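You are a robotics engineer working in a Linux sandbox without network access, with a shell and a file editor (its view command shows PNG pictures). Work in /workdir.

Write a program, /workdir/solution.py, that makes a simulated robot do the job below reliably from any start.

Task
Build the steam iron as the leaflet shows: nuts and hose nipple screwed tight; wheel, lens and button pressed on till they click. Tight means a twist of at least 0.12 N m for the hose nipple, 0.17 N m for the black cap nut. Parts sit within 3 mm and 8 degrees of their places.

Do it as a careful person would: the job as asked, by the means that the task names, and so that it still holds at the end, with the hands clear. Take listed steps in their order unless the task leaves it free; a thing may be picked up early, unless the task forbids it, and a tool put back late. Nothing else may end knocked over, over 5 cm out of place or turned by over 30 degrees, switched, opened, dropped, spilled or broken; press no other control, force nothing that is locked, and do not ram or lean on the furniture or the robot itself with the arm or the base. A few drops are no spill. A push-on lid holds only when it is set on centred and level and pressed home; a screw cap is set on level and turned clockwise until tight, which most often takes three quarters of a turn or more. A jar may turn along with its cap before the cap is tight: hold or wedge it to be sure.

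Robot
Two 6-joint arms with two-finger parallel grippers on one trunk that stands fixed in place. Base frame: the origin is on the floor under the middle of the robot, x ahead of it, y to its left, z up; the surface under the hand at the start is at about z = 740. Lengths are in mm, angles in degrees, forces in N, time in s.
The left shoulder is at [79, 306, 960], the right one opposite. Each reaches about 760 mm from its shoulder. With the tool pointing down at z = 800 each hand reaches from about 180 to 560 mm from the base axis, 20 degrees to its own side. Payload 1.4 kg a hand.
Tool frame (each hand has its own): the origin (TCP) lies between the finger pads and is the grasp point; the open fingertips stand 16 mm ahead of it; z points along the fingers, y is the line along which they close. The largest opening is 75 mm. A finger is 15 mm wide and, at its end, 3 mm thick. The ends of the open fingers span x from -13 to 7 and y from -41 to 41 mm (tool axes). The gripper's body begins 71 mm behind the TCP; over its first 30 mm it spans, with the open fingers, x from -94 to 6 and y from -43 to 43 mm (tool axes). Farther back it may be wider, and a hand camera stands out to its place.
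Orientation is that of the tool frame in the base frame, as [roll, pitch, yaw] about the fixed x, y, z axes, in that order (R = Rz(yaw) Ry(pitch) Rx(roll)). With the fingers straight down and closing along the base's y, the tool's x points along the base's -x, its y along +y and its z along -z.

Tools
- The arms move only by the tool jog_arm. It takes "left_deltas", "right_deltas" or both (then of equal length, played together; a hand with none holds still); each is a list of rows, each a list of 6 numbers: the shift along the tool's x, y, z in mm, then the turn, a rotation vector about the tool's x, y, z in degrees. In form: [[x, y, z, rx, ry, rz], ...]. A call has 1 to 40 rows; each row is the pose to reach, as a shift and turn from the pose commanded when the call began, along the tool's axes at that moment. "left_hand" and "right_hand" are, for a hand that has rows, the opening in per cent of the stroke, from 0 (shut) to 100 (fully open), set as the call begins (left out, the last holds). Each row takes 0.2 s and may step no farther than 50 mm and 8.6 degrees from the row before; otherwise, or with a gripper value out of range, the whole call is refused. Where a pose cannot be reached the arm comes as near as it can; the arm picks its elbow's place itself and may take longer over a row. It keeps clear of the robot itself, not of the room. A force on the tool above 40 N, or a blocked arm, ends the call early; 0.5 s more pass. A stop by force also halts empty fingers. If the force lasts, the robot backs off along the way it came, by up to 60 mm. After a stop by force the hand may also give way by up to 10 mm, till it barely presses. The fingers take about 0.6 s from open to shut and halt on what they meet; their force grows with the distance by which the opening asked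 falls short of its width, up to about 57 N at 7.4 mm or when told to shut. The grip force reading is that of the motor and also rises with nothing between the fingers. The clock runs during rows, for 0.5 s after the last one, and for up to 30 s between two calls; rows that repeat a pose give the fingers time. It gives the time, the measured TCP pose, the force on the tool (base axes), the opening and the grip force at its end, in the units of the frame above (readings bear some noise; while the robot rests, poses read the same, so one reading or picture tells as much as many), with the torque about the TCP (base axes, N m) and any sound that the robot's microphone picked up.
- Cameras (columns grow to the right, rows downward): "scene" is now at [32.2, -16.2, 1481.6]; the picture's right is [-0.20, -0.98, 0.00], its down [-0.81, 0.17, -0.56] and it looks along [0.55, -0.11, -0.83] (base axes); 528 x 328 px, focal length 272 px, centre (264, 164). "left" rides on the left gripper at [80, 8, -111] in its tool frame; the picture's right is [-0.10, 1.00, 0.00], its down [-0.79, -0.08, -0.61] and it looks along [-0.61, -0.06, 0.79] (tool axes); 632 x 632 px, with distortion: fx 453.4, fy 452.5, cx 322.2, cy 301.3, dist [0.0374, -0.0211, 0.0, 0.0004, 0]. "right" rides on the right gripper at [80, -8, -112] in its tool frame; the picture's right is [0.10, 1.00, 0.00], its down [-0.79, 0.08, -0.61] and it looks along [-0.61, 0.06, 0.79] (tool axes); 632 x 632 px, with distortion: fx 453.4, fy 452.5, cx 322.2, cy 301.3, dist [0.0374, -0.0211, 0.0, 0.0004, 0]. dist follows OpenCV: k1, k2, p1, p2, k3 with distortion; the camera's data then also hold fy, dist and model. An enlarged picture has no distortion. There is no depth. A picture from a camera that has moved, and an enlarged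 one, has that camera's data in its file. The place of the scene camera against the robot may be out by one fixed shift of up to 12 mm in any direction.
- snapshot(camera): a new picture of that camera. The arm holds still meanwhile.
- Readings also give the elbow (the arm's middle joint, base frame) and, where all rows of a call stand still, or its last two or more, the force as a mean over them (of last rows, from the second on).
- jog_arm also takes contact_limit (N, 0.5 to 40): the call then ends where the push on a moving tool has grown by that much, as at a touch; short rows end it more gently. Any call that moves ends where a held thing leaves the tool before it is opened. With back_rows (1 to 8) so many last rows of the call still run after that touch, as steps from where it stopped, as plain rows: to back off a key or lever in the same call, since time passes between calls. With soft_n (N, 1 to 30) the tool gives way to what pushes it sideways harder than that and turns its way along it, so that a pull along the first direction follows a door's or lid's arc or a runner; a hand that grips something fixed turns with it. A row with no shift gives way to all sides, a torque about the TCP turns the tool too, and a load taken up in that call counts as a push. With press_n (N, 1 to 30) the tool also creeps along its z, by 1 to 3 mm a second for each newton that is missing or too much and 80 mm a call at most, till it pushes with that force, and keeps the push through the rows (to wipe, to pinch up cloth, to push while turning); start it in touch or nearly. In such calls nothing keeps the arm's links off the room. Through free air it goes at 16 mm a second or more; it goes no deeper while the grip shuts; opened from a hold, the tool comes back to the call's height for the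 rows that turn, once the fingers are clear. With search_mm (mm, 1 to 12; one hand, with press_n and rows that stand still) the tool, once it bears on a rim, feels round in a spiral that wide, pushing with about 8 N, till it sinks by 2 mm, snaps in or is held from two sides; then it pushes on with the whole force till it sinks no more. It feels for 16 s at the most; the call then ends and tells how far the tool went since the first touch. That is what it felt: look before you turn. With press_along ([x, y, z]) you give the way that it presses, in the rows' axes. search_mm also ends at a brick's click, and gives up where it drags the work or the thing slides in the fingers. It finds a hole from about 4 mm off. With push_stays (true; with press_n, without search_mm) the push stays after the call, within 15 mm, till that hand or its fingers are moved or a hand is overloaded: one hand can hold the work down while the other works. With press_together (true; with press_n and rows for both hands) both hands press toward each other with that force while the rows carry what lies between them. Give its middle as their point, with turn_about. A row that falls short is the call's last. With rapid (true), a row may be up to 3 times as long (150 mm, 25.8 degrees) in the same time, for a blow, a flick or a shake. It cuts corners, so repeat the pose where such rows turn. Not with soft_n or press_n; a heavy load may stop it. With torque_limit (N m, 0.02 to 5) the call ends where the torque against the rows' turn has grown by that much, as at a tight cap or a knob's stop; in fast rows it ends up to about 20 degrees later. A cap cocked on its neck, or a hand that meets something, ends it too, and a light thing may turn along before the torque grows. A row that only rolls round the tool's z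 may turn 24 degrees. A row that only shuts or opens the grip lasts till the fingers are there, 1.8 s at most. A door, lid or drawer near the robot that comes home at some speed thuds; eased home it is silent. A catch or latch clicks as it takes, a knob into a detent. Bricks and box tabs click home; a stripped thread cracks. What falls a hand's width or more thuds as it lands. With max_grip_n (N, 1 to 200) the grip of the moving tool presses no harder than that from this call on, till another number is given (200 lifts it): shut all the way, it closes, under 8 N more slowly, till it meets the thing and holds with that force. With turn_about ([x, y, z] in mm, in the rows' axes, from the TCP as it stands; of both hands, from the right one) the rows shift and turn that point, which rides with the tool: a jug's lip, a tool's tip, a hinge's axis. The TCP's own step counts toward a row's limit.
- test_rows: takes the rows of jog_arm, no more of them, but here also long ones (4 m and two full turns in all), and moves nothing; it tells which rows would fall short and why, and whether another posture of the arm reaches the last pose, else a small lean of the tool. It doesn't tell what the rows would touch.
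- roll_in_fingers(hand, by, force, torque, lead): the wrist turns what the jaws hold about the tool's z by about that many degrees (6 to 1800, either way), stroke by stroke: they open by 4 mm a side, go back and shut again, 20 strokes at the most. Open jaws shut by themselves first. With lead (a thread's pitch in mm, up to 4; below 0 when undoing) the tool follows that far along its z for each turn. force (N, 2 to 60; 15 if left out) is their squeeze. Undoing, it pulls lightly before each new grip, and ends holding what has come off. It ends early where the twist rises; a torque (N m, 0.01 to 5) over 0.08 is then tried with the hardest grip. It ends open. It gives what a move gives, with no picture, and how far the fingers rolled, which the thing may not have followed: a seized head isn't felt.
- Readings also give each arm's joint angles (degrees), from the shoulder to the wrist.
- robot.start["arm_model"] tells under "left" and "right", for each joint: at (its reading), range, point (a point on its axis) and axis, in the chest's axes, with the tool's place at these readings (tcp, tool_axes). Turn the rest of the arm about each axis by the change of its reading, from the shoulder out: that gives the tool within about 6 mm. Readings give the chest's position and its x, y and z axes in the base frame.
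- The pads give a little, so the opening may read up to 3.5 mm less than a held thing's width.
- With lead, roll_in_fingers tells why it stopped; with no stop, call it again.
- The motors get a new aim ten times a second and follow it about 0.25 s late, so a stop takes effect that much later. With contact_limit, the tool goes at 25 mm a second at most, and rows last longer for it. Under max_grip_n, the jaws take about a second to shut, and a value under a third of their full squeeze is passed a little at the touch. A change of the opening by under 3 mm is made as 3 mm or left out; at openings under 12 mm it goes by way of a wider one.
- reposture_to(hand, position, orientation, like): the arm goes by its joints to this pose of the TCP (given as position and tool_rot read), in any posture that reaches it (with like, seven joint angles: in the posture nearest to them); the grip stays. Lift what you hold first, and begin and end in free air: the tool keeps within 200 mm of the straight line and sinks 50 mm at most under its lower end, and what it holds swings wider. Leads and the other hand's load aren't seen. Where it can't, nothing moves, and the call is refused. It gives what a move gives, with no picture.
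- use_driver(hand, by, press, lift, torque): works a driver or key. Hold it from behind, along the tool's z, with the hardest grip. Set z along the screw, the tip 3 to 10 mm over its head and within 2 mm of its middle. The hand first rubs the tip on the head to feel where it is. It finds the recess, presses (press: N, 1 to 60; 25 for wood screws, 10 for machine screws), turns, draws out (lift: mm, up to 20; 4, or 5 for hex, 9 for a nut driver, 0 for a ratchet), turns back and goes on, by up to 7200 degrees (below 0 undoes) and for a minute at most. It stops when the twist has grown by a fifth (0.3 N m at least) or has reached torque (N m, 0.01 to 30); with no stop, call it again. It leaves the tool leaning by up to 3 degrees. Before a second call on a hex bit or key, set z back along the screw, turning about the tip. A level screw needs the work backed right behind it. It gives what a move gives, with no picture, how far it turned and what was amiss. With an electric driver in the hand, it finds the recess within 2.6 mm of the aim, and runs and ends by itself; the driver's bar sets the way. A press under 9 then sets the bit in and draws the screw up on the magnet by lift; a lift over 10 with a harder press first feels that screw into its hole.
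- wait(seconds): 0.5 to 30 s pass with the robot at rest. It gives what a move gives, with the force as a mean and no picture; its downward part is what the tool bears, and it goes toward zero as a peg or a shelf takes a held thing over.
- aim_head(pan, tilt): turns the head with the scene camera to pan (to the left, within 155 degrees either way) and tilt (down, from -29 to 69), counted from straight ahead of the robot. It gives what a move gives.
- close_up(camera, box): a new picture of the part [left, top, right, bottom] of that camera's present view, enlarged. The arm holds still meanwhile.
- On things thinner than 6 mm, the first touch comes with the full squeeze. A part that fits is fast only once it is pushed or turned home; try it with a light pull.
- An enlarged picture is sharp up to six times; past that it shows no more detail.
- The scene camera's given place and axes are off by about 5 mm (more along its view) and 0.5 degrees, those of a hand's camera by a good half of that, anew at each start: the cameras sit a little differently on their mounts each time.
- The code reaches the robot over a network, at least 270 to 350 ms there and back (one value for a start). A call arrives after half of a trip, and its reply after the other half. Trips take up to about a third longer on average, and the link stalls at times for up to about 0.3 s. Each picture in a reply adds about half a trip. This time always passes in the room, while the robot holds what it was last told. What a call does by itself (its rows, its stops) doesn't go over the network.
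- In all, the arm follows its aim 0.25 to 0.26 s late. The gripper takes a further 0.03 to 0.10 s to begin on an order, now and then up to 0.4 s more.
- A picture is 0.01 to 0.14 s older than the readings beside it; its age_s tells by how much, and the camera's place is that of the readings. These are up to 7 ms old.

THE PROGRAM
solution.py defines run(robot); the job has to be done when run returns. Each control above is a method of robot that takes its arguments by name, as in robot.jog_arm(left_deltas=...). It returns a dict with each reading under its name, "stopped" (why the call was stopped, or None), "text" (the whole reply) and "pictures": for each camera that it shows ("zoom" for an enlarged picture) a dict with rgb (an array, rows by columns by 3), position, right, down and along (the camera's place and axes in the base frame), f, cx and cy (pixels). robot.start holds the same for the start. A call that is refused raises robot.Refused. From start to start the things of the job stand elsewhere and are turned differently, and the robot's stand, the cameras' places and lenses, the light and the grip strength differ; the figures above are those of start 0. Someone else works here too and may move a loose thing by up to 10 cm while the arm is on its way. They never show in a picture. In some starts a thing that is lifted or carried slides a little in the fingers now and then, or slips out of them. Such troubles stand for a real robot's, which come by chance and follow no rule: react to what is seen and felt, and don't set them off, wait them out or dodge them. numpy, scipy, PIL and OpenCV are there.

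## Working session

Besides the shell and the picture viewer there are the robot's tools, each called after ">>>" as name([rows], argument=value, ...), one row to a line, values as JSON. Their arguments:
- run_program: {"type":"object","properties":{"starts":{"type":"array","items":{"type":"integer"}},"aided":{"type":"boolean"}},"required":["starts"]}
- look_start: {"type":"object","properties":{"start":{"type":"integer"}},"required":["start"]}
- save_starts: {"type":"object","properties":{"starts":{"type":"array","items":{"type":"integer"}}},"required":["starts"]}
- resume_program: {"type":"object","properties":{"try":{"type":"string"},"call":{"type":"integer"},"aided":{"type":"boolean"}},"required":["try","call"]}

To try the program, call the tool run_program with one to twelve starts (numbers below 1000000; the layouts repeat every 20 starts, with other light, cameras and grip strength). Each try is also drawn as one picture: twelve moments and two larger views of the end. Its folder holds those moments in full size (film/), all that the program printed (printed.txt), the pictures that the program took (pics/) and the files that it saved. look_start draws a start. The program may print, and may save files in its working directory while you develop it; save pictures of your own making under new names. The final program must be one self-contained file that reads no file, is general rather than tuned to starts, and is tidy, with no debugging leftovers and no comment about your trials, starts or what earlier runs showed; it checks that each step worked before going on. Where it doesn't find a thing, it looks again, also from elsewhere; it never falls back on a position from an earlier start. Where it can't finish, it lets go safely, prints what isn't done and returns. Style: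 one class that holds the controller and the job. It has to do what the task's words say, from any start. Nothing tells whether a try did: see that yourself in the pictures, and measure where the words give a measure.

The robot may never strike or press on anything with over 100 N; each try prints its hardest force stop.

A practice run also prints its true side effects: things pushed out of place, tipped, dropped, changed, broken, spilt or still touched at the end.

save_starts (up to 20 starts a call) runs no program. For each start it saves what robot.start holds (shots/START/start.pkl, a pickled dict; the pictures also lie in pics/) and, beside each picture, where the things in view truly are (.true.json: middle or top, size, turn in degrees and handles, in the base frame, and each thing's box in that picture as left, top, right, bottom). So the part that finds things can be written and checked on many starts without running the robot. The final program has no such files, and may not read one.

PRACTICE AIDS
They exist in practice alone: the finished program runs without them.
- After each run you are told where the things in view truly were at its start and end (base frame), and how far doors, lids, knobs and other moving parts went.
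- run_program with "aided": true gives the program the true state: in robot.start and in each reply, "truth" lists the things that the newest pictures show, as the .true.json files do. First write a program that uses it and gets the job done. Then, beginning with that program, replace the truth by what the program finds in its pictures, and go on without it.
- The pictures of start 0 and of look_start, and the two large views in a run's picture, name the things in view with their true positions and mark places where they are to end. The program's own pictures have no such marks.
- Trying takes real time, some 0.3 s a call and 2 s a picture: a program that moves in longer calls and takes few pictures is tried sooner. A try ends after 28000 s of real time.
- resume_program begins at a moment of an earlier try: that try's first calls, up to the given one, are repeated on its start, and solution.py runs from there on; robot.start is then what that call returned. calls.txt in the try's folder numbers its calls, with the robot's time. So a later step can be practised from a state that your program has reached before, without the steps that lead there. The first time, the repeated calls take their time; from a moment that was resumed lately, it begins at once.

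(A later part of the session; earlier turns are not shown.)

```bash
cd /workdir; f=runs/030_start144/log.txt; n=$(grep -n "way fuse" $f | head -1 | cut -d: -f1); sed -n "$n,\$p" $f | grep -v "drive\|load moved" | grep -v "survey \(cover\|handle\|wheel\|post\|nut\|nipple\|spacer\|lens\|button\|washer\)" | cut -c1-260 | head -80; grep "survey thermo" $f | head -3
```

```text
 207.4 c104 way fuse 2 4.43 left 0 19
 215.9 c106   look 16 0.3s [0.76] left hand moved [ 0.35  0.11 -0.54  0.27 -0.82  0.  ] ther0:0.83/38 whee0:0.81/225 fuse0:0.76/87
 229.6 c112   look 17 0.4s [0.59] left hand moved [ 1.03 -0.01  1.88  0.07 -0.03 -0.22] sole0:0.81/219 fuse0:0.59/64 elem0:0.78/123 plat0:0.64/211
 229.6 c112   look 18 0.2s [0.62] left hand moved [ 1.07 -0.02  1.79  0.06 -0.05 -0.22] sole0:0.82/219 fuse0:0.62/64 elem0:0.77/123 plat0:0.64/211
 237.4 c117   look 19 0.3s [0.77] left hand moved [ 0.35  0.18  0.95 -0.13  0.01  0.03] sole0:0.80/209 fuse0:0.77/79 elem0:0.79/104 plat0:0.64/207
 237.4 c117 SETBACK 2 the seat of the fuse cannot be reached with this hold ('put', 'fuse', 'left', np.int64(0)) 
 247.4 c130 survey iron [(0.45, [356.0, 34.0], -134), (0.46, [356.0, 34.0], -134), (0.23, [494.0, -207.0], 82), (0.19, [329.0, 8.0], 44), (0.27, [356.0, 34.0], 46)]
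 247.4 c130 survey thermostat [(0.63, [675.0, 404.0]), (0.23, [675.0, 404.0]), (0.21, [675.0, 404.0])]
 247.4 c130 survey fuse [(0.47, [324.0, 152.0])]
 247.4 c130 way fuse 2 1.92 right 1 9
 265.2 c133   look 20 0.5s [0.55] right hand moved [  7.71 -10.33  -7.43  10.72   8.59  -4.43] sole0:0.88/92 elem0:0.79/47 plat0:0.74/104 fuse0:0.55/73
 265.2 c133   look 21 0.3s [0.71] right hand moved [ -5.87   5.67 -13.33  -2.5   -0.48  -0.42] sole0:0.88/128 elem0:0.86/47 plat0:0.70/99 fuse0:0.71/65
 268.6 c135   look 22 0.3s [0.78] right hand moved [ 1.41  0.53  1.65  0.38  0.14 -0.13] sole0:0.88/144 elem0:0.83/56 plat0:0.69/110 fuse0:0.78/73
 282.7 c142   look 23 0.7s [0.82 0.71] right hand moved [-0.8  -1.85  5.81  2.49  1.01 -0.  ] sole0:0.84/278 elem0:0.80/226 plat0:0.81/195 hand0:0.87/9 post0:0.30/10 fuse0:0.71/62
 289.0 c147   look 24 0.7s [0.76 0.76] right hand moved [ 0.79  0.06  0.8   0.1  -0.03 -0.32] sole0:0.76/498 elem0:0.75/264 plat0:0.78/260 fuse0:0.72/61 sole1:0.59/232 elem1:0.69/165 plat1:0.74/375 fuse1:0.76/160 sole2:0.76/154 elem2:0.72/160 plat2:0.68/118
 289.0 c147 hover fuse 1.15 [[-4.5, -0.3, 16.7]] [0. 0.]
 300.5 c155   look 25 0.7s [0.76 0.76] right hand moved [-0.26 -0.34 -0.39 -0.11  0.14 -0.06] sole0:0.75/520 elem0:0.77/272 plat0:0.77/265 fuse0:0.67/62 sole1:0.60/224 elem1:0.74/139 plat1:0.73/380 fuse1:0.76/162 sole2:0.75/152 elem2:0.76/159 plat2:0.68/112
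 300.5 c155 hover fuse 0.50 [[-2.3, -0.6, 13.8]] [0. 0.]
 306.5 c160   look 26 0.7s [0.78 0.77] right hand moved [ 0.46 -0.29  0.12 -0.02 -0.   -0.02] sole0:0.78/491 elem0:0.77/269 plat0:0.80/254 fuse0:0.62/53 sole1:0.60/201 elem1:0.66/133 plat1:0.77/362 fuse1:0.77/137 sole2:0.71/159 elem2:0.73/158 plat2:0.70/105
 306.5 c160 entered fuse 0.69 [[-0.8, 0.5, 7.3]] False
 313.3 c162 push 18 [-5.3, 0.0, 17.3] 795.40 False
 315.6 c167   look 27 0.6s [0.78 0.72] right hand moved [-0.47  0.38  0.15 -0.07 -0.06  0.07] sole0:0.77/484 elem0:0.78/270 plat0:0.79/258 fuse0:0.64/44 sole1:0.62/189 elem1:0.72/147 plat1:0.79/339 fuse1:0.72/112 sole2:0.64/159 elem2:0.71/158 plat2:0.67/107
 315.6 c167 entered fuse 5.75 [[-1.0, 1.2, 2.3]] False
 320.6 c168 push 18 [-6.2, -2.1, 17.0] 795.80 False
 321.7 c169 seated fuse 1.75 False
 326.7 c175   look 28 1.0s [0.82 0.85] right hand moved [-0.62 -0.22 -0.97  0.2   0.23 -0.12] sole0:0.83/265 elem0:0.77/194 plat0:0.79/190 hand0:0.76/35 post0:0.88/16 fuse0:0.85/33 sole1:0.82/385 elem1:0.81/255 plat1:0.84/443 fuse1:0.79/95 sole2:0.80/210 elem2
 326.7 c175 check fuse 2 0.47 [-1.31 -0.6 ] False
 326.7 c175 way thermostat 3 4.86 left 6 21
 343.8 c178   look 29 0.1s [0.04] left hand moved [ 0.16  1.65 -0.64  0.09 -0.12  0.03] ther0:0.04/146
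 343.8 c178   look 30 0.1s [0.04] left hand moved [ 0.02  0.42 -0.68  0.02 -0.07  0.01] ther0:0.04/146
 343.8 c181   look 31 0.7s [0.05] left hand moved [ 0.32  2.52 -4.91  0.05 -0.03  0.05] ther0:0.05/155 ther1:0.04/366 ther2:0.08/79
 343.8 c181   look 32 1.0s [0.05] left hand moved [-0.32  1.37 -5.08  0.05  0.05  0.05] ther0:0.05/155 ther1:0.04/366 ther2:0.08/79
 343.8 c181 SETBACK 3 the thermostat is not seen where it was ('take', 'thermostat', 'left', np.int64(6)) 
 355.9 c194 survey iron [(0.45, [357.0, 34.0], -135), (0.45, [357.0, 34.0], -134), (0.18, [496.0, -193.0], 74), (0.19, [331.0, 9.0], 45), (0.21, [345.0, 25.0], 44)]
 355.9 c194 survey thermostat [(0.09, [739.0, 357.0])]
 364.6 c204 search thermostat 3 [(-0.2, [749.0, -142.0, 751.0]), (-0.22, [769.0, -145.0, 752.0]), (-0.18, [224.0, 319.0, 746.0]), (-0.24, [809.0, -147.0, 761.0]), (-0.16, [231.0, 261.0, 746.0]), (-0.2, [242.0, 355.0, 746.0]), (-0.23, [690.0, -348.0, 746.0]), (
 376.4 c207 search thermostat 3 [(-0.24, [620.0, 404.0, 761.0]), (-0.26, [621.0, 412.0, 761.0]), (-0.25, [624.0, 408.0, 761.0]), (-0.16, [693.0, -106.0, 751.0]), (-0.24, [594.0, 394.0, 759.0]), (-0.24, [612.0, 388.0, 752.0]), (-0.22, [580.0, 365.0, 771.0]), (-
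 383.5 c210 search thermostat 3 [(-0.13, [614.0, -143.0, 751.0]), (-0.14, [607.0, -138.0, 746.0]), (-0.1, [541.0, -100.0, 746.0]), (-0.15, [612.0, -143.0, 746.0]), (-0.03, [389.0, -48.0, 746.0]), (-0.03, [448.0, -41.0, 746.0]), (-0.11, [605.0, -122.0, 751.0]),
 391.5 c213 search thermostat 3 [(-0.32, [621.0, 555.0, 780.0]), (-0.33, [717.0, 527.0, 780.0]), (-0.15, [248.0, 213.0, 761.0]), (-0.18, [253.0, 300.0, 761.0]), (-0.33, [656.0, 579.0, 751.0]), (-0.34, [729.0, 561.0, 752.0]), (-0.17, [238.0, 231.0, 746.0]), (-0
 399.9 c216 search thermostat 3 [(-0.24, [543.0, -456.0, 746.0]), (-0.24, [545.0, -452.0, 752.0]), (-0.25, [538.0, -443.0, 761.0]), (-0.21, [555.0, -391.0, 746.0]), (-0.21, [474.0, -399.0, 746.0]), (-0.26, [565.0, -441.0, 752.0]), (-0.16, [622.0, -253.0, 752.0
 410.0 c220 search thermostat 3 [(-0.35, [833.0, 538.0, 751.0]), (-0.25, [665.0, 418.0, 751.0]), (-0.35, [812.0, 552.0, 751.0]), (-0.37, [830.0, 555.0, 751.0]), (-0.33, [798.0, 538.0, 751.0]), (-0.33, [799.0, 540.0, 752.0]), (-0.36, [841.0, 546.0, 751.0]), (-0
 410.0 c220 SETBACK 3 no thermostat was found () 
 418.5 c233 survey iron [(0.45, [357.0, 34.0], -134), (0.46, [357.0, 34.0], -135), (0.18, [496.0, -193.0], 74), (0.15, [304.0, -13.0], 40), (0.21, [346.0, 26.0], 45)]
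 418.5 c233 survey thermostat [(0.09, [740.0, 357.0])]
 427.0 c243 search thermostat 3 [(-0.23, [822.0, -145.0, 746.0]), (-0.2, [244.0, 355.0, 746.0]), (-0.2, [785.0, -140.0, 780.0]), (-0.16, [707.0, -117.0, 746.0]), (-0.18, [242.0, 351.0, 761.0]), (-0.21, [825.0, -149.0, 752.0]), (-0.22, [752.0, -267.0, 746.0]), 
 438.7 c246 search thermostat 3 [(-0.15, [311.0, 282.0, 751.0]), (-0.13, [612.0, -119.0, 746.0]), (-0.25, [607.0, 395.0, 761.0]), (-0.24, [654.0, 378.0, 752.0]), (-0.03, [356.0, -48.0, 740.0]), (-0.16, [322.0, 277.0, 752.0]), (-0.13, [599.0, -128.0, 768.0]), (
 445.8 c249 search thermostat 3 [(-0.13, [615.0, -143.0, 751.0]), (-0.14, [612.0, -136.0, 752.0]), (-0.02, [392.0, -52.0, 746.0]), (-0.03, [447.0, -42.0, 746.0]), (-0.1, [574.0, -115.0, 751.0]), (-0.15, [609.0, -129.0, 761.0]), (-0.08, [544.0, 70.0, 746.0]), (
 453.9 c252 search thermostat 3 [(-0.33, [652.0, 539.0, 746.0]), (-0.18, [252.0, 300.0, 761.0]), (-0.15, [247.0, 212.0, 761.0]), (-0.17, [246.0, 306.0, 761.0]), (-0.16, [264.0, 278.0, 780.0]), (-0.33, [672.0, 567.0, 751.0]), (-0.33, [736.0, 539.0, 752.0]), (-0
 462.3 c255 search thermostat 3 [(-0.24, [556.0, -442.0, 746.0]), (-0.25, [559.0, -454.0, 761.0]), (-0.26, [551.0, -450.0, 752.0]), (-0.25, [564.0, -444.0, 752.0]), (-0.21, [470.0, -396.0, 746.0]), (-0.23, [560.0, -436.0, 761.0]), (-0.21, [553.0, -400.0, 746.0
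 472.2 c259 search thermostat 3 [(-0.33, [834.0, 498.0, 751.0]), (-0.25, [658.0, 423.0, 751.0]), (-0.35, [821.0, 547.0, 752.0]), (-0.22, [596.0, 391.0, 746.0]), (-0.23, [643.0, 416.0, 751.0]), (-0.25, [653.0, 411.0, 761.0]), (-0.13, [390.0, 258.0, 746.0]), (-0
 472.2 c259 SETBACK 3 no thermostat was found () 
 480.9 c272 survey iron [(0.46, [357.0, 34.0], -135), (0.46, [357.0, 34.0], -135), (0.18, [496.0, -193.0], 74), (0.14, [301.0, -18.0], 42), (0.21, [350.0, 28.0], 45)]
 480.9 c272 survey thermostat [(0.09, [739.0, 357.0])]
 489.3 c282 search thermostat 3 [(-0.18, [226.0, 312.0, 746.0]), (-0.17, [699.0, -115.0, 746.0]), (-0.2, [771.0, -142.0, 746.0]), (-0.23, [803.0, -144.0, 761.0]), (-0.29, [820.0, -355.0, 751.0]), (-0.25, [672.0, -409.0, 746.0]), (-0.24, [759.0, -304.0, 746.0])
 503.8 c285 search thermostat 3 [(-0.12, [230.0, 158.0, 746.0]), (-0.11, [238.0, 161.0, 752.0]), (-0.13, [212.0, 165.0, 746.0]), (-0.11, [236.0, 162.0, 751.0]), (-0.14, [209.0, 166.0, 746.0]), (-0.12, [230.0, 152.0, 752.0]), (-0.03, [427.0, 49.0, 740.0]), (-0.
 508.2 c288 search thermostat 3 [(-0.12, [227.0, 158.0, 746.0]), (-0.11, [221.0, 154.0, 761.0]), (-0.13, [212.0, 162.0, 752.0]), (-0.1, [233.0, 169.0, 761.0]), (-0.13, [210.0, 163.0, 746.0]), (-0.14, [227.0, 165.0, 761.0]), (-0.12, [234.0, 150.0, 752.0]), (-0.
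 518.6 c291 search thermostat 3 [(-0.03, [416.0, 43.0, 753.0]), (-0.01, [415.0, 44.0, 759.0]), (-0.02, [412.0, 48.0, 752.0]), (-0.05, [423.0, 61.0, 780.0]), (-0.03, [422.0, 41.0, 783.0]), (-0.04, [414.0, 66.0, 759.0]), (-0.16, [515.0, 276.0, 746.0]), (-0.04, [
 532.9 c295 search thermostat 3 [(-0.18, [587.0, -308.0, 746.0]), (-0.17, [586.0, -291.0, 746.0]), (-0.2, [594.0, -315.0, 752.0]), (-0.18, [580.0, -310.0, 761.0]), (-0.17, [582.0, -308.0, 765.0]), (-0.18, [580.0, -307.0, 756.0]), (-0.2, [580.0, -309.0, 752.0])
 545.5 c299 search thermostat 3 [(-0.23, [582.0, 403.0, 754.0]), (-0.23, [599.0, 412.0, 740.0]), (-0.21, [580.0, 369.0, 766.0]), (-0.25, [591.0, 419.0, 763.0]), (-0.24, [634.0, 406.0, 740.0]), (-0.21, [561.0, 407.0, 788.0]), (-0.23, [581.0, 406.0, 756.0]), (-0
 545.5 c299 SETBACK 3 no thermostat was found () 
 554.1 c312 survey iron [(0.45, [357.0, 34.0], -135), (0.46, [357.0, 34.0], -135), (0.18, [496.0, -193.0], 73), (0.14, [292.0, -29.0], 43), (0.21, [347.0, 26.0], 44)]
 554.1 c312 survey thermostat [(0.09, [732.0, 354.0])]
 562.5 c322 search thermostat 3 [(-0.23, [805.0, -145.0, 761.0]), (-0.2, [802.0, -144.0, 752.0]), (-0.16, [708.0, -120.0, 746.0]), (-0.18, [231.0, 314.0, 746.0]), (-0.24, [816.0, -152.0, 752.0]), (-0.25, [676.0, -410.0, 751.0]), (-0.21, [237.0, 372.0, 746.0]),
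 577.1 c325 search thermostat 3 [(-0.12, [230.0, 159.0, 746.0]), (-0.01, [416.0, 24.0, 753.0]), (-0.11, [239.0, 165.0, 752.0]), (-0.11, [233.0, 160.0, 751.0]), (-0.13, [232.0, 157.0, 761.0]), (-0.14, [212.0, 174.0, 746.0]), (-0.14, [229.0, 173.0, 761.0]), (-0.
 581.8 c328 search thermostat 3 [(-0.12, [231.0, 157.0, 746.0]), (-0.11, [220.0, 157.0, 761.0]), (-0.13, [213.0, 164.0, 752.0]), (-0.11, [228.0, 155.0, 761.0]), (-0.12, [215.0, 157.0, 746.0]), (-0.14, [226.0, 163.0, 761.0]), (-0.02, [390.0, -32.0, 746.0]), (-0
 592.2 c331 search thermostat 3 [(-0.03, [420.0, 52.0, 753.0]), (-0.01, [422.0, 18.0, 765.0]), (-0.05, [431.0, 61.0, 765.0]), (-0.04, [431.0, 64.0, 774.0]), (-0.05, [423.0, 66.0, 752.0]), (-0.03, [427.0, 54.0, 746.0]), (-0.08, [546.0, 48.0, 746.0]), (-0.17, [5
 606.4 c335 search thermostat 3 [(-0.18, [587.0, -308.0, 746.0]), (-0.17, [591.0, -313.0, 752.0]), (-0.2, [593.0, -317.0, 752.0]), (-0.19, [594.0, -311.0, 740.0]), (-0.17, [581.0, -308.0, 765.0]), (-0.18, [579.0, -309.0, 756.0]), (-0.2, [580.0, -307.0, 751.0])
 618.9 c339 search thermostat 3 [(-0.22, [581.0, 405.0, 754.0]), (-0.23, [582.0, 407.0, 752.0]), (-0.21, [580.0, 394.0, 757.0]), (-0.24, [591.0, 410.0, 760.0]), (-0.25, [633.0, 406.0, 740.0]), (-0.21, [583.0, 406.0, 765.0]), (-0.23, [584.0, 414.0, 765.0]), (-0
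 618.9 c339 SETBACK 3 no thermostat was found () 
 627.5 c352 survey iron [(0.46, [357.0, 34.0], -135), (0.45, [357.0, 34.0], -135), (0.18, [496.0, -193.0], 73), (0.14, [293.0, -25.0], 41), (0.22, [346.0, 24.0], 47)]
 627.5 c352 survey thermostat [(0.08, [733.0, 354.0])]
 636.1 c362 search thermostat 3 [(-0.16, [702.0, -114.0, 746.0]), (-0.2, [769.0, -141.0, 746.0]), (-0.23, [826.0, -151.0, 746.0]), (-0.25, [672.0, -411.0, 746.0]), (-0.18, [709.0, -120.0, 746.0]), (-0.23, [271.0, -445.0, 746.0]), (-0.18, [226.0, 315.0, 746.0])
 650.8 c365 search thermostat 3 [(-0.12, [229.0, 157.0, 746.0]), (-0.11, [226.0, 153.0, 761.0]), (-0.14, [215.0, 160.0, 752.0]), (-0.1, [233.0, 156.0, 751.0]), (-0.12, [224.0, 157.0, 752.0]), (-0.14, [211.0, 165.0, 746.0]), (-0.02, [419.0, 39.0, 750.0]), (-0.1
 655.3 c368 search thermostat 3 [(-0.03, [423.0, 58.0, 753.0]), (-0.12, [227.0, 159.0, 746.0]), (-0.11, [220.0, 160.0, 761.0]), (-0.04, [428.0, 58.0, 746.0]), (-0.04, [427.0, 40.0, 752.0]), (-0.04, [428.0, 54.0, 765.0]), (-0.01, [419.0, 44.0, 792.0]), (-0.13, 
 665.8 c371 search thermostat 3 [(-0.03, [420.0, 52.0, 753.0]), (-0.05, [420.0, 55.0, 792.0]), (-0.01, [429.0, 46.0, 765.0]), (-0.16, [519.0, 295.0, 746.0]), (-0.1, [537.0, 49.0, 751.0]), (-0.04, [424.0, 48.0, 774.0]), (-0.04, [419.0, 54.0, 752.0]), (-0.08, [5
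 680.1 c375 search thermostat 3 [(-0.18, [587.0, -309.0, 746.0]), (-0.17, [586.0, -314.0, 761.0]), (-0.2, [593.0, -320.0, 752.0]), (-0.19, [594.0, -312.0, 740.0]), (-0.18, [580.0, -321.0, 765.0]), (-0.17, [581.0, -309.0, 765.0]), (-0.2, [594.0, -327.0, 740.0])
 692.8 c379 search thermostat 3 [(-0.22, [597.0, 405.0, 757.0]), (-0.23, [587.0, 408.0, 761.0]), (-0.21, [591.0, 406.0, 766.0]), (-0.24, [591.0, 409.0, 763.0]), (-0.25, [634.0, 406.0, 740.0]), (-0.21, [584.0, 403.0, 765.0]), (-0.21, [607.0, 391.0, 746.0]), (-0
 692.8 c379 SETBACK 3 no thermostat was found () 
 701.4 c392 survey iron [(0.45, [357.0, 34.0], -134), (0.45, [357.0, 34.0], -135), (0.18, [496.0, -193.0], 73), (0.15, [304.0, -13.0], 40), (0.22, [346.0, 24.0], 47)]
 701.4 c392 survey thermostat [(0.09, [733.0, 354.0])]
  14.4 c16 survey thermostat [(0.62, [675.0, 404.0]), (0.25, [675.0, 404.0]), (0.2, [675.0, 404.0])]
 247.4 c130 survey thermostat [(0.63, [675.0, 404.0]), (0.23, [675.0, 404.0]), (0.21, [675.0, 404.0])]
 355.9 c194 survey thermostat [(0.09, [739.0, 357.0])]
```

```bash
cd /workdir; ls; wc -l src/*.py; ls runs | tail -15; cat mk.sh; cat /tmp/ed.py
```

```text
dev
mk.sh
pics
res.sh
runs
shots
solution.py
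src
src_v1
src_v2
src_v3
src_v4
src_v5
src_v6
src_v7
src_v8
start0
   173 src/a_geom.py
    94 src/b_shapes.py
   263 src/c_vision.py
    37 src/d_gripper.py
    71 src/e_parts.py
   206 src/f_survey.py
   174 src/g_plan.py
   131 src/g_rescue.py
  1298 src/h_robot.py
   193 src/z_dev.py
  2640 total
027_start131
028_start131
029_start131
030_start126
030_start128
030_start131
030_start132
030_start138
030_start139
030_start140
030_start141
030_start142
030_start143
030_start144
030_start145
#!/bin/bash
# ./mk.sh -> dev build ; ./mk.sh final -> clean build
cd /workdir
if [ "$1" = final ]; then cat src/[a-y]_*.py | grep -v '#dev$' > solution.py; else cat src/[a-z]_*.py > solution.py; [ -n "$1" ] && echo "$1" >> solution.py; fi
python3 -c "import ast;ast.parse(open('solution.py').read())" && wc -l solution.py
import re
def sub(path, old, new, count=1):
    s=open(path).read()
    assert s.count(old)>=1, (path, old[:60])
    assert count!=1 or s.count(old)==1, ('many', old[:60])
    open(path,'w').write(s.replace(old,new))
def between(path, start, end, new):
    s=open(path).read(); i=s.index(start); j=s.index(end,i) if end else len(s)
    open(path,'w').write(s[:i]+new+s[j:])
H='/workdir/src/h_robot.py'; G='/workdir/src/g_plan.py'; Z='/workdir/src/z_dev.py'; F='/workdir/src/f_survey.py'; V='/workdir/src/c_vision.py'; A='/workdir/src/a_geom.py'
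```

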